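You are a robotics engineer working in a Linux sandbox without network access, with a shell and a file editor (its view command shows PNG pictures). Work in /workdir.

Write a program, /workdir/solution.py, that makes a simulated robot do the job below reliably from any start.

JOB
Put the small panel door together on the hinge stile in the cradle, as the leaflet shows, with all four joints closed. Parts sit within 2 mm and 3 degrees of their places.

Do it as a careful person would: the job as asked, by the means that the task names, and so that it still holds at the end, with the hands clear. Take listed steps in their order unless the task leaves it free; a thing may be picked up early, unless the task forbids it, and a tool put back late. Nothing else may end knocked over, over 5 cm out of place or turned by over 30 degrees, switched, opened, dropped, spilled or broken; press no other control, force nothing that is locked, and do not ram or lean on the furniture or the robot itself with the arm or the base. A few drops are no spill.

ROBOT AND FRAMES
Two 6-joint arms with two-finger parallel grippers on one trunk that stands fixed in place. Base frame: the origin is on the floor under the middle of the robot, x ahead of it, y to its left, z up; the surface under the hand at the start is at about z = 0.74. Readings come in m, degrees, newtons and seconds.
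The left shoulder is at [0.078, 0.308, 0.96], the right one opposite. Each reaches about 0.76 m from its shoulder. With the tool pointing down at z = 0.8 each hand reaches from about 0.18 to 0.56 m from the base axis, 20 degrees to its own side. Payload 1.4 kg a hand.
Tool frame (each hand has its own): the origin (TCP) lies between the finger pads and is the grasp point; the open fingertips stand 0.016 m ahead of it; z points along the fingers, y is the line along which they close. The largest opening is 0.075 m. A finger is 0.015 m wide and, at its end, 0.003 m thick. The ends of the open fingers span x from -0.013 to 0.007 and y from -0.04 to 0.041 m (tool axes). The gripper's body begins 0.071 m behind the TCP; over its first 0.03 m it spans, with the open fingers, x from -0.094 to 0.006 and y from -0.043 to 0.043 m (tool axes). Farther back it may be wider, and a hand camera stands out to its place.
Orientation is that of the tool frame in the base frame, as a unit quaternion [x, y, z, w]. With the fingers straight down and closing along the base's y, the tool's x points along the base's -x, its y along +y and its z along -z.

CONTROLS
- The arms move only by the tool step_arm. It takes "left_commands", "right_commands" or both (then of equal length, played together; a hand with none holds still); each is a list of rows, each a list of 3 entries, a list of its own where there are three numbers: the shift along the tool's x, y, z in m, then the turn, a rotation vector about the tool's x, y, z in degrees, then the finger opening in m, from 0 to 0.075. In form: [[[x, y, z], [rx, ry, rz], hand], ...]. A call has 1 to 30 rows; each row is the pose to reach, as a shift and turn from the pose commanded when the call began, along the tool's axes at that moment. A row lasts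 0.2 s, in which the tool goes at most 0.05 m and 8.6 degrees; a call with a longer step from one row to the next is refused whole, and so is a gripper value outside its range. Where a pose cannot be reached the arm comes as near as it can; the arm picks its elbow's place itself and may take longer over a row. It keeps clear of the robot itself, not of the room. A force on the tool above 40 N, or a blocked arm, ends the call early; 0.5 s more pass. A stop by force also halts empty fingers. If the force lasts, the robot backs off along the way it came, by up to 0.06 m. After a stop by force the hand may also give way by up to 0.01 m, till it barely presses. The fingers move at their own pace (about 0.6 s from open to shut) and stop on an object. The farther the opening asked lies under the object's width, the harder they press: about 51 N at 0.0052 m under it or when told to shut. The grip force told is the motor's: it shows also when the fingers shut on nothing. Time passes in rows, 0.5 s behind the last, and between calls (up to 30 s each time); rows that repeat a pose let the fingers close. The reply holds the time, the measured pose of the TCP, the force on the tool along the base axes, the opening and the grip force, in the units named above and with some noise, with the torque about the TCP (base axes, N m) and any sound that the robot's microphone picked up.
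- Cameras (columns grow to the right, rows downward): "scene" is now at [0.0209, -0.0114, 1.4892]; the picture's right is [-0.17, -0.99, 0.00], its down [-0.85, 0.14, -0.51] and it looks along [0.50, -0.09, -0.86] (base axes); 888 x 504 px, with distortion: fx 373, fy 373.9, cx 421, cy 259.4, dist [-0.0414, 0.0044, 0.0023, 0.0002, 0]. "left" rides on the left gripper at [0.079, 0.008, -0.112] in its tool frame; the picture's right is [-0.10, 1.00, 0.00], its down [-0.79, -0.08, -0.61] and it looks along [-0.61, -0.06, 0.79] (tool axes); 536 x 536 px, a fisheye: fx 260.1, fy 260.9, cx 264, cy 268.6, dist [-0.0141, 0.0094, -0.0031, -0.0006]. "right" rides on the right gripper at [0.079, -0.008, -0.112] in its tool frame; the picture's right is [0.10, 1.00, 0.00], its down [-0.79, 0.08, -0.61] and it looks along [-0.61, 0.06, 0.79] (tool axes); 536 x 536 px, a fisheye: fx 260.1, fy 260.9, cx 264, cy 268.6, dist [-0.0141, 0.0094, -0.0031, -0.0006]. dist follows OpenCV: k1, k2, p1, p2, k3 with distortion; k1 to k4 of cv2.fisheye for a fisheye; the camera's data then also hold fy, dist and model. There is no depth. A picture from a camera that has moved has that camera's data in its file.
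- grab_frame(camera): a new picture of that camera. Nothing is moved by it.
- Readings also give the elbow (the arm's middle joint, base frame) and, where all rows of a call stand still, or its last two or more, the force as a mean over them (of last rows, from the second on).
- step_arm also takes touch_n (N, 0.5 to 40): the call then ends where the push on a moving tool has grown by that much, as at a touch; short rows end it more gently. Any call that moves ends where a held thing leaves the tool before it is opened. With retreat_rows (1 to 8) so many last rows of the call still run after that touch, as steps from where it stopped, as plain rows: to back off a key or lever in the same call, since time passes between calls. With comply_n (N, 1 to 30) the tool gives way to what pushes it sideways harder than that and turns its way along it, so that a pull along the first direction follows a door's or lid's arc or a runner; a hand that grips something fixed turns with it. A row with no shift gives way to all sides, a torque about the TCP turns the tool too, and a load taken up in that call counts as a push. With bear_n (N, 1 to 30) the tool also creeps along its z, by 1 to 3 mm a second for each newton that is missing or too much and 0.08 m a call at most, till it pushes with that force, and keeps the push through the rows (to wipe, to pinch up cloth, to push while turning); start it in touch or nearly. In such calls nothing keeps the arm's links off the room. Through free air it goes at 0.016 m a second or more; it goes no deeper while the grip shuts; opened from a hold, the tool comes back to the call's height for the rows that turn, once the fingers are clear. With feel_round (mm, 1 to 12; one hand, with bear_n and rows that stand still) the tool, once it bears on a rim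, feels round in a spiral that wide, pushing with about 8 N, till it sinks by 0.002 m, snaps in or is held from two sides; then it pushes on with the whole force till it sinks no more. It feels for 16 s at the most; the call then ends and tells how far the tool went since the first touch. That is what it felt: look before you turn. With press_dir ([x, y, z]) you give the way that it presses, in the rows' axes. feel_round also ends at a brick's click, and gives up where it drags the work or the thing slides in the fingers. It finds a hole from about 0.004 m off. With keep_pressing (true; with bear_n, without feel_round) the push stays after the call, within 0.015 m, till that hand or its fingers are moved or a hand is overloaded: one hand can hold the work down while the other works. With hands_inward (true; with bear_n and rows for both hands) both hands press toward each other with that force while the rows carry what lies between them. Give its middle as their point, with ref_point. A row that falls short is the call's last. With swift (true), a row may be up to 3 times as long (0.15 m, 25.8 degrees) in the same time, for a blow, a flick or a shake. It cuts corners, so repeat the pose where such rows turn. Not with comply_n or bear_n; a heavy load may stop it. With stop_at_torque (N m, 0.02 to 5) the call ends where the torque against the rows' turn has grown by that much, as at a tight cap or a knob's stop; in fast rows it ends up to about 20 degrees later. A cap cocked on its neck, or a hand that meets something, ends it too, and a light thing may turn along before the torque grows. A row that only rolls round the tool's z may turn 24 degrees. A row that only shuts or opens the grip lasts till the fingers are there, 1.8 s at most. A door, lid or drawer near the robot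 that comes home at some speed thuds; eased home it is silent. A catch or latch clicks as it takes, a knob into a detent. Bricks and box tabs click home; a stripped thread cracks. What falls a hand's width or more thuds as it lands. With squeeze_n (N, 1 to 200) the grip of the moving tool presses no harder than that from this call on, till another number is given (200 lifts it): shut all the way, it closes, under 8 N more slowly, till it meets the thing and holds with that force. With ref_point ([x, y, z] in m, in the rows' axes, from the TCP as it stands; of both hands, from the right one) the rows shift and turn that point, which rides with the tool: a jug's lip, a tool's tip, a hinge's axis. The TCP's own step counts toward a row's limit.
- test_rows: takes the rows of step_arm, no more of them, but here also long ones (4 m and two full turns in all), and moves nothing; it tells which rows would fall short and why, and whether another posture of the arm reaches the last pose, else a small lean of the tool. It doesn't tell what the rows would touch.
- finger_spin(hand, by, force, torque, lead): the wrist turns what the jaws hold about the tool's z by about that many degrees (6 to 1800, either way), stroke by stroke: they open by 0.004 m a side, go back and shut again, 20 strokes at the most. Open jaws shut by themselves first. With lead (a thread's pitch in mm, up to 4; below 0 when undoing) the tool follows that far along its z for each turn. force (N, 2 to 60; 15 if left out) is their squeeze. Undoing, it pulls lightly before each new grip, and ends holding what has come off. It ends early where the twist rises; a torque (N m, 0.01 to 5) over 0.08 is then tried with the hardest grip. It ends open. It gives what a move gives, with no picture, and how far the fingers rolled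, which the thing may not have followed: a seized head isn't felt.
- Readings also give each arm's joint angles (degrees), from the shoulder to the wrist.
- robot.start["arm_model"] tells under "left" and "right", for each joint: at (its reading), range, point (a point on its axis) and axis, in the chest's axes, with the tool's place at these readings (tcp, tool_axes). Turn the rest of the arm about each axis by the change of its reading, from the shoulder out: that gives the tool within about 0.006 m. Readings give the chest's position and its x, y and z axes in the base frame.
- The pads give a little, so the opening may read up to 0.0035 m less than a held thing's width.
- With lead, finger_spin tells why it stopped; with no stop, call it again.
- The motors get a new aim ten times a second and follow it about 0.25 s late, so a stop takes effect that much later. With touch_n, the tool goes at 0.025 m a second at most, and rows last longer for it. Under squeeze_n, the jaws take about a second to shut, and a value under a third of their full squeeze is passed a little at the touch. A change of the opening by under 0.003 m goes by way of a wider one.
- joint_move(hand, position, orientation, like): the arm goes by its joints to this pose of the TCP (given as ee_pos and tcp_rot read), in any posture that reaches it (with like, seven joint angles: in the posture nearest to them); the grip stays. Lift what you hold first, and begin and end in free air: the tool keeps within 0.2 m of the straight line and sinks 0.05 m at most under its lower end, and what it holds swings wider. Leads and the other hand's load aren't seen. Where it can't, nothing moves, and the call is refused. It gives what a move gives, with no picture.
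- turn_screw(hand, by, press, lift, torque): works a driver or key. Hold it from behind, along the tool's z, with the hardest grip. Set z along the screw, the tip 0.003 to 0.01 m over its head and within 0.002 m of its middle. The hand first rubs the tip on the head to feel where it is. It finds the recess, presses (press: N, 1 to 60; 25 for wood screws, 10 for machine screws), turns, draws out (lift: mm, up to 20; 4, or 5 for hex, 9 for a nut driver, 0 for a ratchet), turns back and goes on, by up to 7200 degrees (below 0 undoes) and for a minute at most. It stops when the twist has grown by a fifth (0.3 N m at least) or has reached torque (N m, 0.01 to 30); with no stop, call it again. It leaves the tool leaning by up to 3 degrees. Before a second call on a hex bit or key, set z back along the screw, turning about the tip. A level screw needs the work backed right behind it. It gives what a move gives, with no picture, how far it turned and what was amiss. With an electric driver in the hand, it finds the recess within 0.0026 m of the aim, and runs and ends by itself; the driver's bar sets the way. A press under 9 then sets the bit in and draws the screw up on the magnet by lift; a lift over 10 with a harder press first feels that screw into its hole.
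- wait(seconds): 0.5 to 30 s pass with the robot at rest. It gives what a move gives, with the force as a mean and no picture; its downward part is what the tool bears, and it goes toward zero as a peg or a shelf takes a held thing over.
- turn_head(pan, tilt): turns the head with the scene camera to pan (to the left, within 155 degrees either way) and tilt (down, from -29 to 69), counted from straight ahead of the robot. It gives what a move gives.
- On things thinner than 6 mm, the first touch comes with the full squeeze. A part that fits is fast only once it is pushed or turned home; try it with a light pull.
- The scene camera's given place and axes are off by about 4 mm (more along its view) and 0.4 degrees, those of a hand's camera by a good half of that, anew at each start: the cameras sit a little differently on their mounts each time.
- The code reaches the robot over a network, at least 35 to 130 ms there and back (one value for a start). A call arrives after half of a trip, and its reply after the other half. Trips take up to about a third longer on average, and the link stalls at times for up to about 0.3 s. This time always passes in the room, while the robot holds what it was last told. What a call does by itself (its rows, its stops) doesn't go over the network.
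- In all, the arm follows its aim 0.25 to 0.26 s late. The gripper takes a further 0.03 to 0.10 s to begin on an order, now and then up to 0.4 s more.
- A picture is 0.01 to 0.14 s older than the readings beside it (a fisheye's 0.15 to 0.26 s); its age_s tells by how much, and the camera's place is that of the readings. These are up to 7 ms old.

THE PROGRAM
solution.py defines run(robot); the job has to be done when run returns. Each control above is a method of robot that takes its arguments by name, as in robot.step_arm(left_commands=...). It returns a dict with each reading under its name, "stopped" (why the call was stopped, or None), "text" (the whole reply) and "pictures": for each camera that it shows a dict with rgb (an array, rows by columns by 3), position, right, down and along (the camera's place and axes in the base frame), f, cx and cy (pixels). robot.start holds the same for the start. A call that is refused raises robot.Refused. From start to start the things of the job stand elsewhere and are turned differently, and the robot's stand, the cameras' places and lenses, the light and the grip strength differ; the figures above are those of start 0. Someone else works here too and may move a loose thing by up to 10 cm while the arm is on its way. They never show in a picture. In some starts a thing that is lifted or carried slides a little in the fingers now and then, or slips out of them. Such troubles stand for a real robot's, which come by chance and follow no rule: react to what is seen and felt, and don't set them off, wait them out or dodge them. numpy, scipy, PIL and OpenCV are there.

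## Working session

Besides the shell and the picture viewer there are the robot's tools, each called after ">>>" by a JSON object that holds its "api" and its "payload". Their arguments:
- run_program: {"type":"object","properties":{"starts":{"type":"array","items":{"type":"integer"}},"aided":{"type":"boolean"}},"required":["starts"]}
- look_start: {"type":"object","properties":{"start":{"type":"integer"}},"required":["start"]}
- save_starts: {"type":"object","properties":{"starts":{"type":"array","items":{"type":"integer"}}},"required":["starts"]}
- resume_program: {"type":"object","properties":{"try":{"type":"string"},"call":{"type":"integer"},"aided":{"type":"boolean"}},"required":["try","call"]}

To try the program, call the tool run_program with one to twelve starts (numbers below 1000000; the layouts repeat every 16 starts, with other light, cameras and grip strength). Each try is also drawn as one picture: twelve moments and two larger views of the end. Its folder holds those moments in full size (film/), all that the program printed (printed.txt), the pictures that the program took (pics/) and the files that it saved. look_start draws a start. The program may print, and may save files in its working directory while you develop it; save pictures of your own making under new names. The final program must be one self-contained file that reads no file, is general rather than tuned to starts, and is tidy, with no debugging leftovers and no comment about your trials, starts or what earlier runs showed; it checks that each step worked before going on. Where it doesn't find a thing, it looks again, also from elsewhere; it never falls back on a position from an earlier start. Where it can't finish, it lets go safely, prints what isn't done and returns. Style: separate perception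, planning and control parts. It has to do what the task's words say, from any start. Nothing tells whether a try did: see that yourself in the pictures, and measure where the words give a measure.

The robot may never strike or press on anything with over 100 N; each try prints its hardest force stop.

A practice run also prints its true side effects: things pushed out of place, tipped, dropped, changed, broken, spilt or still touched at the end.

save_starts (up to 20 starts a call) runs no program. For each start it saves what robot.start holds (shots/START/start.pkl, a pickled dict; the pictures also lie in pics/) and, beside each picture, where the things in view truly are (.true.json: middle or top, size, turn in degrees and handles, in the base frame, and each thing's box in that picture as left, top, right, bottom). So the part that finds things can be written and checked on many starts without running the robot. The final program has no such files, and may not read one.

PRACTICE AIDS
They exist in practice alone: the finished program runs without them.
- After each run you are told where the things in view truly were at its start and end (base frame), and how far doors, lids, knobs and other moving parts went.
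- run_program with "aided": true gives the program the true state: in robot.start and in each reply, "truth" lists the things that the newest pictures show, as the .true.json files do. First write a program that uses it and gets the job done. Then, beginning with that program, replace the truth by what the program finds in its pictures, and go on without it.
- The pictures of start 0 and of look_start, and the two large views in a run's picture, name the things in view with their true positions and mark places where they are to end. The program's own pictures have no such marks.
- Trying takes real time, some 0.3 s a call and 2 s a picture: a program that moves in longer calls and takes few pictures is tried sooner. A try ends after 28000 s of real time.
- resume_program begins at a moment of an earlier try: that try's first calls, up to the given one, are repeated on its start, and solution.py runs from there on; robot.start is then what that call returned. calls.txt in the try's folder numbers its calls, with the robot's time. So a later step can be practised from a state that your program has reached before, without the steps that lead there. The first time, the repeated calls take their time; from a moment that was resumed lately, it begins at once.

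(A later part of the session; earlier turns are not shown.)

```bash
cd /workdir/dev; cat p7z_steps.py
```

```text
# ======================================================================================================
# Planning: how to hold a part and bring it to its place
# ======================================================================================================

Grip = collections.namedtuple('Grip', 'T width opening askew', defaults=[None])
Plan = collections.namedtuple('Plan', 'merit steps')
NO_PLAN = Plan(-np.inf, [])
RISE = 0.032


class Grips:
    """All ways to hold a shape by two opposite faces: the tool's pose in the shape's frame, the width and the firmness."""

    PAD = np.array([(x, 0, z) for x in (-6, 0, 5) for z in (14, 10, 6, 2, -2, -6)]) * MM
    TIP = np.array([(-8, 0, 16), (7, 0, 16)]) * MM

    def __init__(self, shape):
        half, e, columns = shape.blocks[0, 1], np.eye(3), []
        centres, radii = hand_balls(OPEN)
        solid = centres[:, 2] < -0.07
        for axis in np.flatnonzero(half < 0.03):
            a, b = (axis + 1) % 3, (axis + 2) % 3
            ticks = [np.linspace(-1, 1, 5 if half[k] < 0.03 else 7 if half[k] < 0.06 else 13) * (half[k] - min(8 * MM, 0.4 * half[k])) for k in (a, b)]
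            spots = np.array([pose(None, u * e[a] + v * e[b]) for u, v in itertools.product(*ticks)])
            turns = np.array([frame((0, 0, 0), np.cos(turn) * e[a] + np.sin(turn) * e[b], flip * e[axis])
                              for turn, flip in itertools.product(np.arange(0, 360, 7.5) * DEG, (1, -1))])
            stack = backed((spots[:, None] @ turns).reshape(-1, 4, 4), 8 * MM)
            covered = (np.abs(place(stack, self.PAD)) < half).all(-1).mean(1)
            room = (Body('part', shape, np.eye(4)).distance(place(stack, centres[solid])) - radii[solid]).min(1)
            keep = (covered > 0.45) & (room > 9 * MM)
            kinds = axis * len(turns) + np.tile(np.arange(len(turns)), len(spots))
            firmness = covered - 1 - 4 * np.linalg.norm(stack[:, :3, 3], axis=1)
            shallow = (np.abs(place(stack, self.TIP)) < half - 2.5 * MM).all((1, 2))
            columns.append([v[keep] for v in (stack, np.full(len(stack), 2 * half[axis]), firmness, kinds, shallow)])
        self.poses, self.widths, self.firmness, self.kinds, self.shallow = map(np.concatenate, zip(*columns))

    def including(self, grip):
        """A copy with one more grip at its end."""
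        more = copy.copy(self)
        for name, value in dict(poses=grip.T, widths=grip.width, firmness=0, kinds=-1, shallow=False).items():
            setattr(more, name, np.concatenate([getattr(self, name), [value]]))
        return more

    def shortlist(self, merit, reaches=1):
        """The best usable grip for each direction of the hand and each of so many reaches along the part."""
        order = np.argsort(-merit)[:np.isfinite(merit).sum()]
        kinds = 3 * self.kinds + (reaches > 1) * np.sign(np.round(self.poses[:, :3, 3].sum(1) / 0.12))
        return order[np.unique(kinds[order], return_index=True)[1]]


def backed(poses, distance):
    """Tool poses drawn back along their own z."""
    return poses @ pose(None, -distance * UP)


def raised(poses, height):
    return pose(None, height * UP) @ poses


def touching(spot, y, roll, tilt):
    """The tool's pose with its fingertips on a level face at the spot, tilted about y and rolled by so many degrees."""
    T = backed(frame(spot, -UP, y) @ pose(rot(EY * tilt * DEG) @ rot(UP * roll * DEG)), 0.016)
    return raised(T, spot[2] - apply(T, np.array(list(itertools.product((-8, 7), (-3, 3), (16,)))) * MM)[:, 2].min())


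def pressing(calibrations, bench, bodies, spot):
    """The side and the tool pose with which the spot is best pressed from above."""
    options = []
    for side, calibration in calibrations.items():
        across = np.cross(UP, spot - [0.06, 0.3 * SIDES[side], 0])
        tools = np.array([touching(spot, across, roll, tilt) for roll in (0, -45, 45) for tilt in range(0, -71, -7)])
        _, room, gap = Space(calibration, bench, bodies, 0).rate(np.concatenate([raised(tools, 0.008), raised(tools, 0.03)]))
        room, gap = room.reshape(2, -1).min(0), gap.reshape(2, -1).min(0)
        merit = np.where((room > 2) & (gap > 3 * MM), np.minimum(room, 10) / 40 - tools[:, 2, 2], -np.inf)
        options.append((merit.max(), side, tools[merit.argmax()]))
    merit, side, T = max(options, key=lambda option: option[0])
    if not np.isfinite(merit):
        raise Trouble('no hand reaches the spot to press on')
    return side, T


def over_bench(bench, tools):
    """Whether the fingertips are off the bench and the camera looks over it, for each of a stack of tool poses."""
    camera, tips = place(tools, np.array([CAMERA_BALLS[-1, :3], 0.015 * UP])).swapaxes(0, 1)
    return (camera[:, 2] > TABLE_Z + 0.018) & (bench.distance(tips) > 0)


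def ease(calibration, bench, bodies, tools, widths, rise=RISE):
    """How easily an arm takes or leaves a part with the tool at each of the poses: merit, at best 0, and finger opening."""
    shape = tools.shape[:-2]
    tools, widths = tools.reshape(-1, 4, 4), np.broadcast_to(widths, shape).ravel()
    merit, opening = np.full(len(tools), -np.inf), np.zeros(len(tools))
    index = np.flatnonzero(over_bench(bench, tools))
    index = index[calibration.room(raised(tools[index], rise)) > 1]
    tools = tools[index]
    q = calibration.joints(np.stack([tools, raised(tools, rise), backed(tools, 0.02), backed(tools, 0.04)], 1))
    room = calibration.slack(q).min(1)
    for width in np.unique(widths):
        rows = np.flatnonzero((room > 1) & (widths[index] == width))
        shut = Space(calibration, bench, bodies, width).clearance(q[rows, 0])
        rows, shut = rows[shut > 2 * MM], shut[shut > 2 * MM]
        for spare in (14 * MM, 9 * MM, 5.5 * MM):
            gap = np.minimum(shut, Space(calibration, bench, bodies, width + 2 * spare).clearance(q[rows].reshape(-1, 6)).reshape(-1, 4).min(1))
            value = np.sqrt(np.minimum(room[rows] / 12, 1)) + 2 * np.sqrt(np.clip(np.minimum(gap, spare) / (11 * MM), 0, 1)) - 3
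            better = (gap > 2 * MM) & (value > merit[index[rows]])
            merit[index[rows[better]]], opening[index[rows[better]]] = value[better], width + 2 * spare
            rows, shut = rows[gap < np.minimum(shut, 9 * MM)], shut[gap < np.minimum(shut, 9 * MM)]
    return merit.reshape(shape), opening.reshape(shape)


def in_sight(tools, mount, points):
    """For each of a stack of tool poses, the share of the points that its camera sees past the fingers."""
    cameras = tools @ mount
    local = directions((points - cameras[:, None, :3, 3]) @ cameras[:, :3, :3])
    return ((local[..., 2] > np.cos(54 * DEG)) & (local[..., 1] < -0.12 + 0.6 * np.maximum(np.abs(local[..., 0]) - 0.2, 0))).mean(1)


class Seat:
    """Where a part is to be set down: its pose, the two feet that lead the way, and their heights in mm on the way down."""

    def __init__(self, home, axes, feet, heights, flips=(), short=(0,), snug=True):
        self.home, self.axes, self.feet, self.heights = home, axes[:3, :3], apply(axes, feet), np.array(heights) * MM
        self.goals = [home] + [home @ pose(rot(axis * np.pi)) for axis in flips]
        self.short, self.snug, self.top, self.entered = short, snug, self.heights.max(), False

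    @classmethod
    def in_door(cls, shape, cradle, end=0):
        home = cradle @ HOMES[shape][end > 0]
        if shape is RAIL:
            return cls(home, cradle, [(end * 0.1175, 0, -0.022)] * 2, [(28, 28), (17, 17), (9, 9), (0, 0)], [EX])
        if shape is PANEL:
            return cls(home, cradle, [(-0.1, 0, -0.007), (0.1, 0, -0.007)],
                       [(145, 145), (131, 131), (122, 126), (112, 120), (108, 110), (60, 60), (13, 13), (0, 0)], [EX, EY, UP], (0, 0.012, 0.025, 0.04, 0.055))
        return cls(home, cradle, [(-0.1175, 0, 0.11), (0.1175, 0, 0.11)], [(29, 29), (26, 31), (17, 25), (17, 17), (9, 9), (0, 0)], [UP])

    @classmethod
    def at_rest(cls, shape, T):
        """On the bench, or in a slot of the panel rest if the part is above the bench there."""
        floor = (shape.corners @ T[2, :3]).min()
        if T[2, 3] + floor < TABLE_Z + 2 * MM:
            return cls(T, pose(None, T[:3, 3]), [floor * UP] * 2, [(20, 20), (0, 0)], snug=False)
        depth = 22 if shape is PANEL else 12
        return cls(T, T, [(-0.06, 0, floor), (0.06, 0, floor)], [(depth + 7, depth + 7), (depth - 5, depth + 2), (depth - 6, depth - 6), (0, 0)])

    def rest_of_way(self, T):
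        """This seat for a part at T that is on its way in already."""
        rest, now = copy.copy(self), self.offsets(T)[:, 2]
        rest.heights = np.vstack([now, self.heights[(self.heights < now - 2 * MM).all(1) | ~self.heights.any(1)]])
        rest.goals, rest.top, rest.entered = [self.nearest(T)], now.max(), True
        rest.short = [short for short in self.short if short < max(now.min() - 0.01, MM)]
        return rest

    def nearest(self, T):
        return min(self.goals, key=lambda goal: apart(goal, T)[1])

    def offsets(self, T):
        """Where each foot of a part at T is from its place, along the seat's axes."""
        return (apply(T @ inv(self.nearest(T)), self.feet) - self.feet) @ self.axes

    def pose(self, goal, offsets):
        """The part's pose at which its feet have these offsets."""
        moves, span = np.asarray(offsets) @ self.axes.T, self.feet[1] - self.feet[0]
        turn = np.cross(span, moves[1] - moves[0]) / max(span @ span, 1e-6)
        return shifted(turned(goal, turn, self.feet.mean(0)), moves.mean(0))

    def holds(self, T, height=3.5 * MM):
        """Whether a part at T is in this seat and no higher than that."""
        offsets = self.offsets(T)
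        return apart(self.nearest(T), T)[1] < 8 * DEG and np.abs(offsets[:, :2]).max() < 6 * MM and offsets[:, 2].max() < height


class Planner:
    """Chooses arm, grip and steps in between that bring one part from where it is to one of the fittings."""

    GRIPS = {shape: Grips(shape) for shape in (RAIL, PANEL, STILE)}
    DETOUR = 0.8

    def __init__(self, calibrations, bench, bodies, part, seats, holder=None, mishaps=()):
        """holder is the side and the grip, if the part is in a hand already; mishaps are sides and tool poses that failed."""
        self.calibrations, self.bench, self.bodies, self.part = calibrations, bench, bodies, part
        self.holder, self.mishaps = holder, mishaps
        self.grips = self.GRIPS[part.shape] if holder is None else self.GRIPS[part.shape].including(holder[1])
        self.fits = {side: self._fits(side, seats) for side in calibrations}
        self.flat = part.shape is PANEL and abs(part.T[2, 1]) > 0.96 and holder is None
        self.rise = 0 if any(seat.entered for seat in seats) else 0.07 if self.flat else RISE
        self.approaches, self.possible = self._askew() if self.flat else (self.grips.poses, np.ones(len(self.grips.poses), bool))

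    def _askew(self):
        """No hand gets level with a panel that lies flat, so it comes from a little above; the panel swings into line on lifting."""
        up, poses = self.part.T[2, :3], self.grips.poses.copy()
        lean = np.maximum(17 * DEG + np.arcsin(poses[:, :3, 2] @ up), 0)
        poses[:, :3, :3] = Rotation.from_rotvec(directions(np.cross(up, poses[:, :3, 2])) * lean[:, None]).as_matrix() @ poses[:, :3, :3]
        centres, radii = hand_balls(0.034)
        return poses, (self.part.at(np.eye(4)).distance(place(poses, centres)) - radii).min(1) > 5 * MM

    def _ease(self, side, T, chosen=slice(None), rise=RISE, taking=False):
        """Merit and opening for the chosen grips, with the part at T or at each of a stack of poses."""
        tools = T[..., None, :, :] @ (self.approaches if taking else self.grips.poses)[chosen]
        merit, opening = ease(self.calibrations[side], self.bench, self.bodies, tools, self.grips.widths[chosen], rise)
        return merit - self.distrust(side, tools), opening

    def distrust(self, side, tools):
        """A penalty for each of a stack of tool poses, which grows with the mishaps at poses like it."""
        count = sum((np.linalg.norm(tools[..., :3, 3] - T[:3, 3], axis=-1) < 0.045) & ((tools[..., :3, :3] * T[:3, :3]).sum((-1, -2)) > 1 + 2 * np.cos(20 * DEG))
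                    for failed, T in self.mishaps if failed == side)
        return 0.35 * count ** 2

    def _takes(self, side):
        if self.holder is None:
            merit, opening = self._ease(side, self.part.T, rise=self.rise, taking=True)
            return np.where(self.possible, merit, -np.inf), opening
        merit = np.full(len(self.grips.poses), -np.inf)
        merit[-1] = 0 if side == self.holder[0] else -np.inf
        return merit, np.zeros(len(merit))

    def _fits(self, side, seats):
        """For each grip, the merit of fitting the part with it and the step that does so."""
        calibration, merits, steps = self.calibrations[side], [], []
        if not seats:
            return np.full(len(self.grips.poses), -np.inf), []
        for seat in seats:
            for goal, short in itertools.product(seat.goals, seat.short):
                merit, opening = self._ease(side, raised(goal, short), rise=seat.top + 4 * MM - short)
                seen = in_sight(goal @ self.grips.poses, calibration.mount, np.linspace(*seat.feet, 3) + 0.01 * UP)
                merits.append(merit + 0.7 * (seen - 1) + self.grips.firmness - 25 * short)
                steps.append((seat, goal, short, opening))
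        return np.max(merits, 0), [('fit', side, *steps[k][:3], steps[k][3][i]) for i, k in enumerate(np.argmax(merits, 0))]

    def _grip(self, i, opening):
        return Grip(self.grips.poses[i], self.grips.widths[i], opening)

    def _take(self, side, i, opening):
        return 'take', side, self._grip(i, opening)._replace(askew=self.approaches[i] if self.flat else None), self.rise

    def _onward(self, places):
        """For each of a stack of resting poses, the merit of taking the part from there straight to its place."""
        best = np.full(len(places), -np.inf)
        for side, (merit, _) in self.fits.items():
            chosen = self.grips.shortlist(np.where(self.grips.shallow, merit, -np.inf), 3)
            best = np.maximum(best, (self._ease(side, places, chosen)[0] + merit[chosen]).max(1, initial=-np.inf))
        return best

    def _resting_places(self):
        """Poses at which the part can be left: on the bench, or in its slot in the panel rest."""
        shape, places = self.part.shape, []
        if shape is not PANEL:
            count = 2500
            stances = [stance(shape, roll, 90) for roll in (0, 180)] + ([stance(shape)] if shape is STILE else [stance(shape, roll, 90) for roll in (90, 270)])
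            spots = RANDOM.uniform([0.28, -0.5, 0], [0.64, 0.55, 0], (count, 3))
            poses = spun(np.array(stances)[RANDOM.integers(len(stances), size=count)], RANDOM.uniform(0, 2 * np.pi, count), spots)
            inside = self.bench.inside(place(poses, shape.corners[0])).min(1)
            places += list(poses[np.minimum(self.room(poses), inside) > 0.025][:300])
        for rest in self.bodies:
            if rest.shape is PANEL_REST and shape is not RAIL:
                places += [rest.T @ pose(rot(UP * turn), SLOTS[shape] + along * EX) for turn in (0, np.pi) for along in (0, -0.03, 0.03)]
        return np.array(places).reshape(-1, 4, 4)

    def room(self, poses):
        """The gap between the part at each of the poses and the other things."""
        centres, radii = part_balls(self.part.shape)
        points = place(poses, centres).astype(np.float32)
        return (np.min([body.distance(points) for body in self.bodies], 0) - radii).min(1)

    def worth(self, places):
        """How good each of a stack of poses, all in the part's present stance, is for going on from."""
        grips, tools = self.grips, self.part.T @ self.grips.poses
        if self.part.shape is PANEL:
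            merit = np.where(self.possible & (np.abs(grips.poses[:, 0, 3]) > 0.075), grips.firmness, -np.inf)
        else:
            merit = np.where((np.abs(tools[:, 2, 1]) < 0.5) & over_bench(self.bench, tools), grips.firmness, -np.inf)
        chosen = grips.shortlist(np.where(grips.shallow, merit, -np.inf), 3)
        taking = np.max([self._ease(side, places, chosen, self.rise, True)[0].max(1, initial=-np.inf) for side in self.calibrations], 0)
        return taking - 2 if self.flat else np.maximum(self._onward(places), taking - 2)

    def _direct(self, takes):
        best = NO_PLAN
        for side, (merit, opening) in takes.items():
            total = merit + self.fits[side][0]
            i = total.argmax()
            if total[i] > best.merit:
                best = Plan(total[i], [self._take(side, i, opening[i]), self.fits[side][1][i]])
        return best

    def _relay(self, takes, dead_end):
        """Puts the part down where it can be taken with a better grip; dead_end is the merit of a place where it can't."""
        places, best = self._resting_places(), NO_PLAN
        onward = np.maximum(self._onward(places), dead_end - 10 * np.linalg.norm(places[:, :2, 3] - [0.4, 0.2], axis=1))
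        for side, (merit, opening) in takes.items():
            chosen = self.grips.shortlist(merit + self.grips.firmness)
            if len(chosen) and len(places):
                lay, release = self._ease(side, places, chosen)
                total = (merit + self.grips.firmness)[chosen] + lay + onward[:, None] - self.DETOUR
                k, j = np.unravel_index(total.argmax(), total.shape)
                if total[k, j] > best.merit:
                    best = Plan(total[k, j], [self._take(side, chosen[j], opening[chosen[j]]),
                                              ('fit', side, Seat.at_rest(self.part.shape, places[k]), places[k], 0, release[k, j])])
        return best

    def _hand_over(self, takes, giver, taker):
        """Passes the part through the air to the other hand, which fits it."""
        grips, (merit, opening), count = self.grips, takes[giver], 1200
        first, second = grips.shortlist(merit + grips.firmness, 2), grips.shortlist(self.fits[taker][0], 2)
        if not len(first) or not len(second):
            return NO_PLAN
        centres, radii = hand_balls(0.05)
        room = np.array([gaps(place(grips.poses[second], centres), radii, apply(grips.poses[i], centres), radii) for i in first])
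        pairs = np.where(room > 22 * MM, 30 * np.minimum(room - 0.04, 0), -np.inf) + (merit + grips.firmness)[first, None] + self.fits[taker][0][second]
        rows, columns = np.unravel_index(np.argsort(-pairs, axis=None)[:min(np.isfinite(pairs).sum(), 300)], pairs.shape)
        if not len(rows):
            return NO_PLAN
        picks = RANDOM.integers(len(rows), size=20 * count)
        first, second, merits = first[rows[picks]], second[columns[picks]], pairs[rows[picks], columns[picks]] - self.DETOUR
        places = np.tile(np.eye(4), (len(picks), 1, 1))
        places[:, :3, :3] = Rotation.random(len(picks), random_state=RANDOM).as_matrix()
        places[:, :3, 3] = RANDOM.uniform([0.06, -0.12, 0.9], [0.17, 0.12, 1.1], (len(picks), 3)) + self.bench.overhang(0 * UP) * EX
        both = [(self.calibrations[side], places @ grips.poses[chosen], grips.widths[chosen]) for side, chosen in ((giver, first), (taker, second))]
        usable = np.flatnonzero(np.min([c.room(tools) for c, tools, _ in both], 0) > 8)[:count]
        usable = usable[self.room(places[usable]) > 0.04]
        merits = merits[usable] + sum(ease(c, self.bench, self.bodies, tools[usable], widths[usable], 0.01)[0] for c, tools, widths in both)
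        for k, total in sorted(zip(usable, merits), key=lambda item: -item[1])[:60]:
            (centres, radii), (other, other_radii) = (Space(c, None, [], 0.05).balls(c.joints(tools[k:k + 1])) for c, tools, _ in both)
            if gaps(centres, radii, other[0], other_radii)[0] > 22 * MM:
                i, j = first[k], second[k]
                return Plan(total, [self._take(giver, i, opening[i]), ('hand_over', giver, places[k], self._grip(j, grips.widths[j] + 0.028)),
                                    self.fits[taker][1][j]])
        return NO_PLAN

    def put_down(self, rise):
        """Any way to leave the part somewhere; if it is not in a hand yet, it is first lifted by so much."""
        self.rise = rise
        return self._relay({side: self._takes(side) for side in self.calibrations}, -20).steps[self.holder is not None:]

    def plan(self):
        takes = {side: self._takes(side) for side in self.calibrations}
        plans = [self._direct(takes)]
        if self.rise and plans[0].merit < -2:
            plans.append(self._relay(takes, -5))
        if self.rise and max(plan.merit for plan in plans) < -3:
            plans += [self._hand_over(takes, *sides) for sides in itertools.permutations(self.calibrations)]
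        best = max(plans, key=lambda plan: plan.merit)
        if self.holder is None and self.rise and (max(merit.max() for merit, _ in takes.values()) < -0.8 or not best.steps):
            best = Slider(self).improve(best)
        return Plan(best.merit, best.steps[self.holder is not None:])


class Slider:
    """Plans how to slide a lying part under the fingertips to where it can be taken, on a grid of shifts and turns."""

    STEP, COST = np.array([0.015, 0.015, 15 * DEG]), np.array([2.5, 2.5, 0.25])
    TILTS = (0, -20, -32, -39, -43)  # Tilted farther, the fingers touch with their smooth backs instead of their pads.

    def __init__(self, planner):
        self.planner, self.part = planner, planner.part
        self.size = np.array([37, 57, 15 if self.part.shape is RAIL else 1])  # The longer parts don't turn under two fingertips.
        self.moves = (np.indices(self.size).reshape(3, -1).T - self.size // 2) * self.STEP
        self.places, self.here = self._moved(self.moves), len(self.moves) // 2
        self.least_room = min(planner.room(self.part.T[None])[0] - MM, 6 * MM)

    def _moved(self, moves):
        return spun(np.tile(self.part.T, (len(moves), 1, 1)), moves[:, 2], moves * [1, 1, 0])

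    def _space(self, side, width):
        return Space(self.planner.calibrations[side], self.planner.bench, self.planner.bodies, width)

    def _top(self, offset):
        """The point of the part's upper face at a level offset from its middle."""
        column = self.part.T[:3, 3] + offset + np.outer(np.arange(0.06, -0.06, -0.5 * MM), UP)
        return column[np.argmax(self.part.distance(column) < 0)]

    def _passable(self):
        """The places at which the part lies free and safe on the bench, and a fingertip can get at it."""
        planner, half = self.planner, self.part.shape.blocks[0, 1]
        cells = np.flatnonzero(planner.bench.inside(self.places[:, :3, 3]) > (0.008 if self.part.shape is PANEL else 0.045))
        cells = cells[planner.room(self.places[cells]) > self.least_room]
        passable, top = np.arange(len(self.places)) == self.here, self._top(0 * UP)[2]
        for along, tilt, side in itertools.product((0, 0.6, -0.6), (-43, -30, -10), SIDES):
            cells = cells[~passable[cells]]
            spots = place(self.places[cells], along * np.diag(half)[[half.argmax()]])[:, 0] * [1, 1, 0]
            headings = np.arctan2(spots[:, 1] - 0.3 * SIDES[side], spots[:, 0] - 0.06)
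            tools = spun(np.tile(np.eye(4), (len(cells), 1, 1)), headings, spots) @ touching((top + 2 * MM) * UP, EY, 0, tilt)
            _, room, gap = self._space(side, 0).rate(tools)
            passable[cells] = (room > 1) & (gap > 5 * MM)
        return passable

    def _spread(self, values, passable):
        """For each place, the best of the values less the cost of sliding to where it holds."""
        costs = np.linalg.norm(np.moveaxis(np.indices((3, 3, 3)) - 1, 0, -1) * self.STEP * self.COST, axis=-1)
        values = np.maximum(values, -99).reshape(self.size)
        for _ in range(70):
            values = np.where(passable.reshape(self.size), ndimage.grey_dilation(values, structure=-costs, mode='nearest'), -99)
        return values.ravel()

    def _values(self):
        """For each place, the merit of having the part there: to take it, or to slide it on."""
        passable = self._passable()
        cost = -self._spread(np.where(np.arange(len(passable)) == self.here, 0.0, -99), passable)
        cells = np.flatnonzero(cost < 50)
        if self.part.shape is PANEL:
            cells = cells[self.planner.bench.overhang(self.places[cells, :3, 3]) > -0.04]
        cells = cells[np.argsort(RANDOM.exponential(size=len(cells)) * np.exp(4 * cost[cells]))[:400]]
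        worth = np.full(len(passable), -np.inf)
        worth[[*cells, self.here]] = self.planner.worth(self.places[[*cells, self.here]])
        return worth, self._spread(worth, passable)

    def _fingertips(self, side, width):
        """Tool poses, in the part's frame, that put the tips of the open or shut fingers on its top, and how far off its middle."""
        T, half = self.part.T, self.part.shape.blocks[0, 1]
        axis, outward = unit(T[:3, half.argmax()] * [1, 1, 0]), unit((T[:3, 3] - [0.06, 0.3 * SIDES[side], 0]) * [1, 1, 0])
        across = np.cross(axis, UP) * np.sign(np.cross(axis, UP) @ outward + 1e-9)
        breadth, length = np.abs(across @ T[:3, :3]) @ half, 0.8 * half.max() - 0.47 * width
        spots = [along * length * axis - near * max(breadth - 0.014, 0) * across for along in (0, -1, 1) for near in (0, 0.7, 1.15)]
        skews = (0,) if breadth < 0.02 else (0, -20, 20) if breadth < 0.04 else range(-75, 76, 30)
        turns = ([(np.cross(UP, across), skew, roll) for skew in skews for roll in (0, 180)] if width else
                 [(np.cross(UP, outward), 0, roll) for roll in (0, -45, 45, -75, 75, -105, 105)])
        choices = [(spot, turn, tilt) for spot, turn, tilt in itertools.product(map(self._top, spots), turns, self.TILTS)
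                   if abs(turn[2]) in (0, 45, 180) or tilt >= -20]
        tools = np.array([touching(spot, rot(UP * skew * DEG) @ y, roll, tilt) for spot, (y, skew, roll), tilt in choices])
        off_middle = np.array([np.linalg.norm((choice[0] - T[:3, 3])[:2]) for choice in choices]) / half.max()
        _, room, gap = self._space(side, width).rate(np.concatenate([tools, raised(tools, 0.02)]))
        usable = ((room > 1) & (gap > 5 * MM)).reshape(2, -1).all(0)
        return inv(T) @ tools[usable], off_middle[usable]

    def _drag(self, side, width, values):
        """The best single slide; the part can be turned only under two fingertips apart."""
        planner, (hands, off_middle) = self.planner, self._fingertips(side, width)
        near = np.linalg.norm(self.moves[:, :2], axis=1) < (0.2 if width else 0.14)
        values = np.where(near & ((width > 0) | (self.moves[:, 2] == 0)), values, -np.inf)
        cells = np.argsort(-values)[:np.isfinite(values).sum()]
        reached = planner.calibrations[side].room(self.places[cells[:2500], None] @ hands).max(1, initial=0) > 1
        cells = cells[:2500][reached]
        if not len(cells):
            return NO_PLAN
        trails = np.stack([self._moved(s * self.moves[cells]) for s in np.linspace(0, 1, 9)], 1)
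        free = np.flatnonzero(planner.room(trails.reshape(-1, 4, 4)).reshape(len(cells), -1).min(1) > self.least_room)[:250]
        cells, tools = cells[free], trails[free][:, None] @ hands[:, None]
        room = planner.calibrations[side].room(np.concatenate([tools, raised(tools[:, :, -1:], 0.02)], 2)).min(-1)
        supported = planner.bench.inside(tools[:, :, -1, :3, 3]) > 0.3 * width
        comfort = np.where((room > 1) & supported, np.sqrt(np.clip(room / 12, 0, 1)) - 1 - (0.5 if width else 1) * off_middle, -np.inf)
        comfort -= 2.5 * planner.distrust(side, self.part.T @ hands)
        choice = np.argsort(-comfort - RANDOM.uniform(0, 0.3, comfort.shape), axis=1)[:, :8]
        tools, comfort = tools[np.arange(len(cells))[:, None], choice], np.take_along_axis(comfort, choice, 1)
        comfort[self._space(side, width).rate(tools.reshape(-1, 4, 4))[2].reshape(tools.shape[:3]).min(-1, initial=1) < 5 * MM] = -np.inf
        if not np.isfinite(comfort).any():
            return NO_PLAN
        total = values[cells, None] + 0.4 * comfort - planner.DETOUR * (1 if width else 1.3)
        k, j = np.unravel_index(total.argmax(), total.shape)
        return Plan(total[k, j], [('drag', side, tools[k, j], width)])

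    def improve(self, plan):
        """A slide, if that leads to something better than the plan."""
        if self.part.corners[:, 2].max() > TABLE_Z + 0.075:
            return plan
        worth, prospects = self._values()
        toppling = 1 + 5 * (np.abs(self.part.T[2, 0]) > 0.8 and self.part.shape is RAIL)
        costs = np.linalg.norm(self.moves * self.COST, axis=1)
        values = np.maximum(worth - toppling * costs, prospects - self.planner.DETOUR - 0.3 * costs)
        values[(prospects < prospects[self.here] + 0.03) | (prospects < -50)] = -np.inf
        drag = max((self._drag(side, width, values) for side in SIDES for width in (0.055, 0)), key=lambda option: option.merit)
        return drag if drag.merit > max(plan.merit, worth[self.here] if plan.steps else -np.inf) else plan
```

```bash
cd /workdir/dev; cat p6_survey.py p6z_sight.py
```

```text
# ======================================================================================================
# Perception: finding things on the bench
# ======================================================================================================

class Bench:
    """The outline of the green bench top, whose front edge is the only one that a hand may reach round."""

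    BORDER, UNDERCUT = 0.028, 0.08

    def __init__(self, view):
        green = ndimage.binary_opening((view.table * view.free > 0.5) & (view.light > -1.1), iterations=3)
        labels, count = ndimage.label(green)
        if not count:
            raise Trouble('the bench is not in view')
        areas = np.bincount(labels.ravel())[1:]
        pixels = np.argwhere(np.isin(labels, 1 + np.flatnonzero(areas > 0.06 * areas.max())))[::3, ::-1]
        points = view.on_plane(pixels, TABLE_Z)
        corners = cv2.convexHull(points[np.hypot(points[:, 0], points[:, 1]) < 1.3, :2].astype(np.float32))[:, 0]
        sides = np.roll(corners, -1, 0) - corners
        self.inward = directions(sides[:, ::-1] * [-1, 1])
        self.levels, self.front = (corners * self.inward).sum(1), np.argmin(sides[:, 1])

    def inside(self, points):
        """How far inside the rim each of the points lies."""
        return (points[..., :2] @ self.inward.T - self.levels).min(-1)

    def overhang(self, points):
        return self.levels[self.front] - points[..., :2] @ self.inward[self.front]

    def distance(self, points):
        out, high = self.overhang(points) - self.BORDER, points[..., 2] - TABLE_Z
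        return np.where(out > 0, np.minimum(np.hypot(out, np.maximum(high, 0)), high + self.UNDERCUT), high)


class Clues:
    """For each pixel and material of a view, how much it speaks for or against a thing not yet known."""

    def __init__(self, view, known, bench):
        self.view, self.screens = view, [body for body in known if body.shape is LEAFLET_STAND]
        claimed = np.zeros(view.maps.shape, np.float32)
        for body in known:
            outlines = [view.project(apply(body.T, wire(corners))) for corners in body.shape.corners]
            for material, pixels in zip(body.shape.materials, outlines):
                claimed[..., material] = np.maximum(claimed[..., material], view.paint([pixels], 1))
            if body.shape is LEAFLET_STAND:
                claimed[..., WOOD] = np.maximum(claimed[..., WOOD], 0.6 * view.paint(outlines))
        grid = np.stack(np.meshgrid(*[np.arange(1, n, 3) for n in view.size]), -1)
        over_bench = bench.inside(view.on_plane(grid, TABLE_Z)).reshape(grid.shape[:2]) > 0.003
        over_bench = cv2.resize(over_bench.astype(np.float32), tuple(view.size), interpolation=cv2.INTER_NEAREST)
        against = (1 - view.maps) * ((0.4 + 1.1 * view.table) * (1 - claimed.max(-1)))[..., None]
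        self.gain = ((view.maps * (1 - claimed) * over_bench[..., None] - against) * view.free[..., None]).astype(np.float32)

    def rate(self, shape, poses):
        """Share of the shape's skin that would account for unexplained pixels, for each of a stack of poses."""
        seen = inv(self.view.T) @ poses
        points, eyes = place(seen, shape.skin).astype(np.float32), np.linalg.inv(seen)[:, :3, 3]
        facing = (eyes @ shape.skin_normal.T - (shape.skin * shape.skin_normal).sum(1)) / np.sqrt((points ** 2).sum(-1))
        gain = sample(self.gain, self.view.image_of(points))[:, np.arange(len(shape.skin)), shape.skin_material]
        return 3 * (gain * np.maximum(facing, 0)).mean(1) * self.view.unhidden(poses[:, :3, 3], self.screens)


def overlap(shape, poses, bodies):
    """How deep the shape would stick in the bench or the bodies, for each of a stack of poses."""
    points = place(poses, np.vstack([shape.skin[:120], *shape.corners]))
    depth = (TABLE_Z - points[..., 2]).max(1)
    for body in bodies:
        depth = np.maximum(depth, -body.distance(points).min(1))
    return np.maximum(depth, 0)


def lies_under(part, bodies):
    """Whether lifting the part would take another one along."""
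    lifted = np.array([shifted(part.T, height * UP) for height in (0.015, 0.03)])
    return overlap(part.shape, lifted, [body for body in bodies if body.shape in (RAIL, PANEL, STILE)]).max() > 2 * MM


def spun(poses, yaw, shift):
    """Each of a stack of poses turned about the vertical through its origin, and shifted."""
    moved = poses.copy()
    moved[:, :3, :3] = Rotation.from_rotvec(np.outer(yaw, UP)).as_matrix() @ poses[:, :3, :3]
    moved[:, :3, 3] += shift
    return moved


def rough_poses(clues, shape, known, near=None, keep=8):
    """Resting poses at which a shape would account for most of what the views leave unexplained."""
    first, count = clues[0], 1500 * (2 + len(STANCES[shape]))
    seeds = np.argwhere(first.gain[..., np.unique(shape.materials)].max(-1) > 0.3)[:, ::-1]
    if near is not None and len(seeds):
        seeds = seeds[np.linalg.norm(first.view.on_plane(seeds, near[0][2]) - near[0], axis=1) < near[1]]
    if not len(seeds):
        return []
    kinds = RANDOM.integers(len(STANCES[shape]), size=count)
    poses = np.array(STANCES[shape])[kinds]
    spots = first.view.on_plane(RANDOM.choice(seeds, count), poses[:, 2, 3])
    poses = spun(poses, RANDOM.uniform(0, 2 * np.pi, count), spots * [1, 1, 0])
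    aside = np.einsum('kij,kj->ki', poses[:, :3, :3], RANDOM.choice(shape.skin, count)) * [0.8, 0.8, 0]
    poses[::3, :3, 3] += aside[::3]

    def rate(stack):
        return np.concatenate([np.mean([c.rate(shape, stack[i:i + 1000]) for c in clues], 0) for i in range(0, len(stack), 1000)])

    def distinct(poses, scores, kinds, limit):
        chosen, ends = [], place(poses, np.diag(shape.bounds[1]))
        for i in np.argsort(-scores)[:600]:
            middle, axes = poses[chosen, :3, 3] - poses[i, :3, 3], ends[chosen] - ends[i]
            if not ((kinds[chosen] == kinds[i]) & (np.linalg.norm(middle, axis=1) < 0.012) & (np.linalg.norm(axes, axis=2).max(1, initial=0) < 0.03)).any():
                chosen.append(i)
        return chosen[:limit]

    chosen = distinct(poses, rate(poses), kinds, 60)
    poses, kinds = poses[chosen], kinds[chosen]
    for scale in (1, 1, 0.5, 0.5, 0.25, 0.12):
        steps = RANDOM.normal(size=(len(poses), 16, 3)) * scale * (np.arange(16) > 0)[:, None]
        trials = spun(np.repeat(poses, 16, 0), 8 * DEG * steps[..., 2].ravel(), (steps * [0.008, 0.008, 0]).reshape(-1, 3))
        scores = rate(trials).reshape(-1, 16)
        poses, scores = trials.reshape(-1, 16, 4, 4)[np.arange(len(poses)), scores.argmax(1)], scores.max(1)
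    scores -= 15 * np.maximum(overlap(shape, poses, known) - 3 * MM, 0)
    return list(poses[distinct(poses, scores, kinds, keep)])


def lies_square(T, shape):
    return np.abs(T[2, :3]).max() > 0.998 and abs((shape.corners @ T[2, :3]).min() + T[2, 3] - TABLE_Z) < 2 * MM


def find(name, shape, views, known, bench, near=None, refuted=()):
    """The body of that shape, on the bench or in the door, which best accounts for what the known ones leave unexplained, or None.

    near is a centre and radius to search within; refuted are spots where a closer look has found nothing.
    """
    clues, best = [Clues(view, known, bench) for view in views], (0.6, None)
    in_door = [shifted(cradle.T @ home, proud * UP) for cradle in known if cradle.shape is CRADLE for home in HOMES.get(shape, ()) for proud in (0, 0.015)]
    for number, T in enumerate(in_door + rough_poses(clues, shape, known, near)):
        body, square = Body(name, shape, T), lies_square(T, shape) or shape is LEAFLET
        fit = Fit(views, [body], known).loosen(body, spread([5, 5, 0.5], [0.5, 0.5, 4]) if square else spread([8, 8, 6], [8, 8, 5])).solve()
        body.cov = fit.covariance(body) + (spread([2, 2, 0.3], [0.3, 0.3, 0.5]) if square else spread(3, 3))
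        share = np.mean([c.rate(shape, body.T[None])[0] for c in clues])
        support, count = fit.support()
        score = share + support * min(count / 16, 1) + 0.08 * square - 15 * max(overlap(shape, body.T[None], known)[0] - 3 * MM, 0)
        score -= 0.25 * sum(np.linalg.norm(spot - body.T[:3, 3]) < 0.03 for spot in refuted) * (near is None)
        if number < len(in_door):
            score = score + 0.7 if share > 0.2 else -np.inf
        body.dbg = (share, *fit.support(), score)  #D
        body.doubtful = score < 1.5 or not square
        if score > best[0]:
            best = score, body
    return best[1]


def agreement(view, body, bodies):
    """The share of a body's visible skin that has its colour in the view; 1 where too little of it is visible."""
    shape = body.shape
    points = apply(body.T, shape.skin + 0.3 * MM * shape.skin_normal)
    facing = (directions(view.T[:3, 3] - points) * (shape.skin_normal @ body.T[:3, :3].T)).sum(1)
    pixels = view.project(points)
    seen = (facing > 0.25) & (sample(view.free, pixels) > 0.99) & view.unhidden(points, bodies)
    if seen.sum() < 8:
        return 1.0
    colours = sample(view.maps, pixels[seen])
    colours[:, WHITE] = 1 - sample(view.table, pixels[seen])
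    colours += sample(view.blank, pixels[seen])[:, None]
    return float(np.minimum(2 * colours[np.arange(seen.sum()), shape.skin_material[seen]], 1).mean())


def groove_evidence(view, part, bodies):
    """How much a view speaks for the groove being in the face assumed rather than in the opposite one."""
    total, across, eye = 0.0, np.linspace(-7, 7, 15) * MM, apply(inv(part.groove_frame), view.T[:3, 3])
    along = np.linspace(-1, 1, 16) * min(0.84 * part.shape.blocks[0].max(), 0.09)
    for s in (1, -1):
        points = apply(part.groove_frame, [[(s * 22.6 * MM, y, z) for y in across] for z in along])
        pixels = view.project(points)
        seen = (view.unhidden(points.reshape(-1, 3), bodies).reshape(points.shape[:2]) & (sample(view.free, pixels) > 0.99)).all(1)
        span = np.abs((pixels[:, -1] - pixels[:, 0]) @ (directions(pixels[-1, 7] - pixels[0, 7] + 1e-6)[::-1] * [1, -1]))
        seen &= span > 4
        if seen.sum() > 3:
            profile = np.median(np.log(sample(view.colour, pixels[seen])[..., 0] + 5), 0)
            lips = np.interp(np.arange(15), [1.5, 12.5], [profile[1:3].mean(), profile[12:14].mean()])
            stripe, frontal = np.abs(lips - profile)[4:11].max(), abs(eye[1]) < abs(eye[0]) - 0.0225
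            total += s * seen.mean() * min(span[seen].mean() / 12, 1) ** 2 * np.clip((stripe - 0.18) / 0.08, -1 if frontal else -0.25, 2)
    return total


class Sight:
    """Keeps the poses of the things on the bench, of the hands and of what they hold up to date."""

    def __init__(self, robot, arms):
        self.robot, self.arms = robot, arms
        self.bodies, self.bench, self.scene, self.tints, self.stocked = [], None, None, {}, False
        self.refuted = []

    def named(self, name):
        return next((body for body in self.bodies if body.name == name), None)

    def besides(self, *excluded):
        return [body for body in self.bodies if body not in excluded]

    def take(self, camera):
        """A new view in which the arms are masked."""
        view = View(self.robot.grab_frame(camera=camera)['pictures'][camera], self.tints.get(camera))
        self.tints[camera], view.arm = view.tint, self.arms.get(camera)
        if view.arm:
            view.q = joints(camera, view.read @ inv(camera_mount(camera)))
            view.T = view.arm.calibration.camera(view.q)
            view.cover([view.image_of(apply(inv(camera_mount(camera)), wire(piece))) for piece in hand_outline(view.arm.width)], 3)
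        return view

    def mask_arms(self, view):
        shell = Rotation.random(40, random_state=0).apply(EX)
        for arm in self.arms.values():
            if arm is not view.arm:
                centres, radii = (np.concatenate(v) for v in zip(arm.links(), (apply(arm.tool, CAMERA_BALLS[:, :3]), CAMERA_BALLS[:, 3])))
                pieces = [apply(arm.tool, wire(piece)) for piece in hand_outline(arm.width)] + list(centres[:, None] + radii[:, None, None] * shell)
                ahead = [(piece - view.T[:3, 3]) @ view.T[:3, 2] > 0.01 for piece in pieces]
                view.cover([view.project(piece[keep]) for piece, keep in zip(pieces, ahead) if keep.sum() > 3], 4)
        return view

    def loads(self):
        return [arm.held for arm in self.arms.values() if arm.load]

    def overview(self):
        """A new view from the head, set in line with what is known."""
        self.scene = self.mask_arms(self.take('scene'))
        if self.bench is None:
            self.bench = Bench(self.scene)
        Fit([self.scene], self._landmarks()).loosen(self.scene, spread(4, 0.4)).solve()
        return self.scene

    def discover(self, name, views, near=None):
        """Searches the views for a thing. If it is there, that replaces what was known of it."""
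        old, filled = self.named(name), name == 'panel rest' and not self.stocked
        known = self.besides(old) + self.loads()
        body = find(name, FULL_REST if filled else THINGS[name], views, known, self.bench, near, self.refuted)
        note('discover', name, body and (np.round(body.dbg, 2).tolist(), body.T[:3, 3] / MM, body.T[2, :3] * 10))  #D
        if body is None:
            return None
        body.shape = LEAFLET_STAND if name == 'leaflet' else THINGS[name]
        if name == 'cradle':
            body.T = frame([*body.T[:2, 3], STANCES[CRADLE][0][2, 3]], UP, body.T[:3, 1] * np.sign(body.T[0, 1]))
        self.bodies = self.besides(old) + [body]
        if filled:
            self.stocked = True
            self.bodies += [Body(part, THINGS[part], body.T @ pose(None, SLOTS[THINGS[part]]), spread([4, 2, 0.5], [1.5, 0.3, 1], body.T))
                            for part in ('panel', 'stile')]
        return body

    def forget(self, name):
        """Gives up a thing that a closer look has not borne out."""
        body = self.named(name)
        self.refuted.append(body.T[:3, 3])
        self.bodies.remove(body)

    def missing(self):
        return [name for name in THINGS if not self.named(name) and name not in [load.name for load in self.loads()]]

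    def take_stock(self, views):
        """Drops what is no longer where it was, and searches the views for all that is missing."""
        shares = {body: agreement(views[0], body, self.bodies + self.loads()) for body in self._landmarks(self.named('cradle'))}
        note('stock', ' '.join(f'{b.name}:{s:.2f}' for b, s in shares.items()))  #D
        doubted = [body for body, share in shares.items() if share < 0.7]
        self.bodies = self.besides(*doubted)
        for name in THINGS:
            if name in self.missing() and (self.stocked or name not in ('panel', 'stile')):
                self.discover(name, views)
        self.bodies += [body for body in doubted if shares[body] > 0.45 and not self.named(body.name)]

    def confirms(self, body, fit):
        """Whether the pictures of a fit show the body where it is thought to be."""
        support, count = fit.support(body)
        share = min(agreement(view, body, fit.all) for view in fit.views)
        note('  confirms', body.name, round(support, 2), count, round(share, 2))  #D
        return share > (0.6 if support > 0.5 else 0.75) and (support > (0.1 if body.shape is PANEL else 0.25) or count < 12)

    def _landmarks(self, *excluded):
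        return [body for body in self.besides(*excluded) if body.shape is not LEAFLET_STAND]

    def _follow_slip(self, arm, body, views, others):
        """Sets a held body where the views show it, in case it has slid or pivoted between the pads."""
        axes, expected = np.kron(np.eye(2), arm.tool[:3, :3]), body.T
        lever, cov = axes @ np.block([[np.eye(3), -skew(arm.load.T[:3, 3])], [np.zeros((3, 3)), np.eye(3)]]), axes @ body.cov @ axes.T
        near = Fit(views, [body], others).loosen(body, cov).solve((3, 1.5))
        trials = [(near.worth() + 5, body.T, cov)]
        for slide, pivot in ((9, 2), (5, 15)) * (near.weakest(body) < 0.5):
            body.T, wide = expected, cov + lever @ spread([slide, 1, slide], [1, pivot, 1]) @ lever.T
            trials.append((align(body, wide, views, [body], others), body.T, wide))
        _, body.T, body.cov = max(trials, key=lambda trial: trial[0])

    def look(self, arms, unsure=()):
        """Takes a picture with each of the arms' cameras and fits everything in them. Returns the fit."""
        views, priors = [self.take(arm.side) for arm in arms], {}
        for view in views:
            calibration = view.arm.calibration
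            local = calibration.local
            priors[view] = calibration.doubt(view.q), inv(local) @ view.T
            self.mask_arms(view)
            align(view, priors[view][0], [view], self._landmarks(*unsure), [*unsure, *self.loads()], priors[view][1])
        held = {view: view.arm.load.at(view.T @ inv(view.arm.calibration.mount) @ view.arm.load.T) for view in views if view.arm.load}
        things = self._landmarks() + list(held.values())
        others = [body for body in self.bodies if body not in things] + [arm.held for arm in self.arms.values() if arm.load and arm not in arms]
        before = {body: body.T for body in things}
        for body in unsure:
            align(body, body.cov, views, [body], [b for b in things + others if b is not body])
        for view, body in held.items():
            self._follow_slip(view.arm, body, views, [b for b in things + others if b is not body])
        fit = Fit(views, things, others)
        for view in views:
            fit.loosen(view, *priors[view])
        for body in self._landmarks(self.named('cradle')):
            fit.loosen(body, *(body.anchor if body.anchor and body not in unsure else (body.cov, before[body])))
        for view, body in held.items():
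            fit.loosen(body, body.cov, inv(view.arm.calibration.mount) @ view.arm.load.T, view)
        fit.solve((2, 1.2, 0.8))
        for body in self._landmarks(self.named('cradle')):
            if fit.support(body)[0] > 0.3:
                body.cov = fit.covariance(body) + spread(0.7, 0.3)
            else:
                body.T = before[body]
        for view in views:
            view.arm.calibration.learn(view.q, view.T, fit.covariance(view))
        for view, body in held.items():
            view.arm.load.T = view.arm.calibration.mount @ inv(view.T) @ body.T
            view.arm.load.cov = spread(1.2, 0.8)
            view.arm.load.doubtful = not self.confirms(body, fit) or fit.weakest(body) < 0.15
        for body, kept in [(body, body) for body in self.bodies] + [(body, view.arm.load) for view, body in held.items()]:
            if body.shape in GROOVE_AXES and fit.support(body)[0] > 0.4:
                kept.groove = np.clip(kept.groove + sum(groove_evidence(view, body, fit.all) for view in views), -6, 6)
        dump_faces(self, fit)  #D
        note('look', [a.side[0] for a in arms], [f'{difference(v.T, priors[v][1]) / ([MM] * 3 + [DEG] * 3)}' for v in views], ' '.join(f'{b.name[:1] + b.name[-1]}:{fit.support(b)[0]:.2f}/{fit.support(b)[1]}' for b in things if fit.support(b)[1]))  #D
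        snap(fit)  #D
        return fit
```

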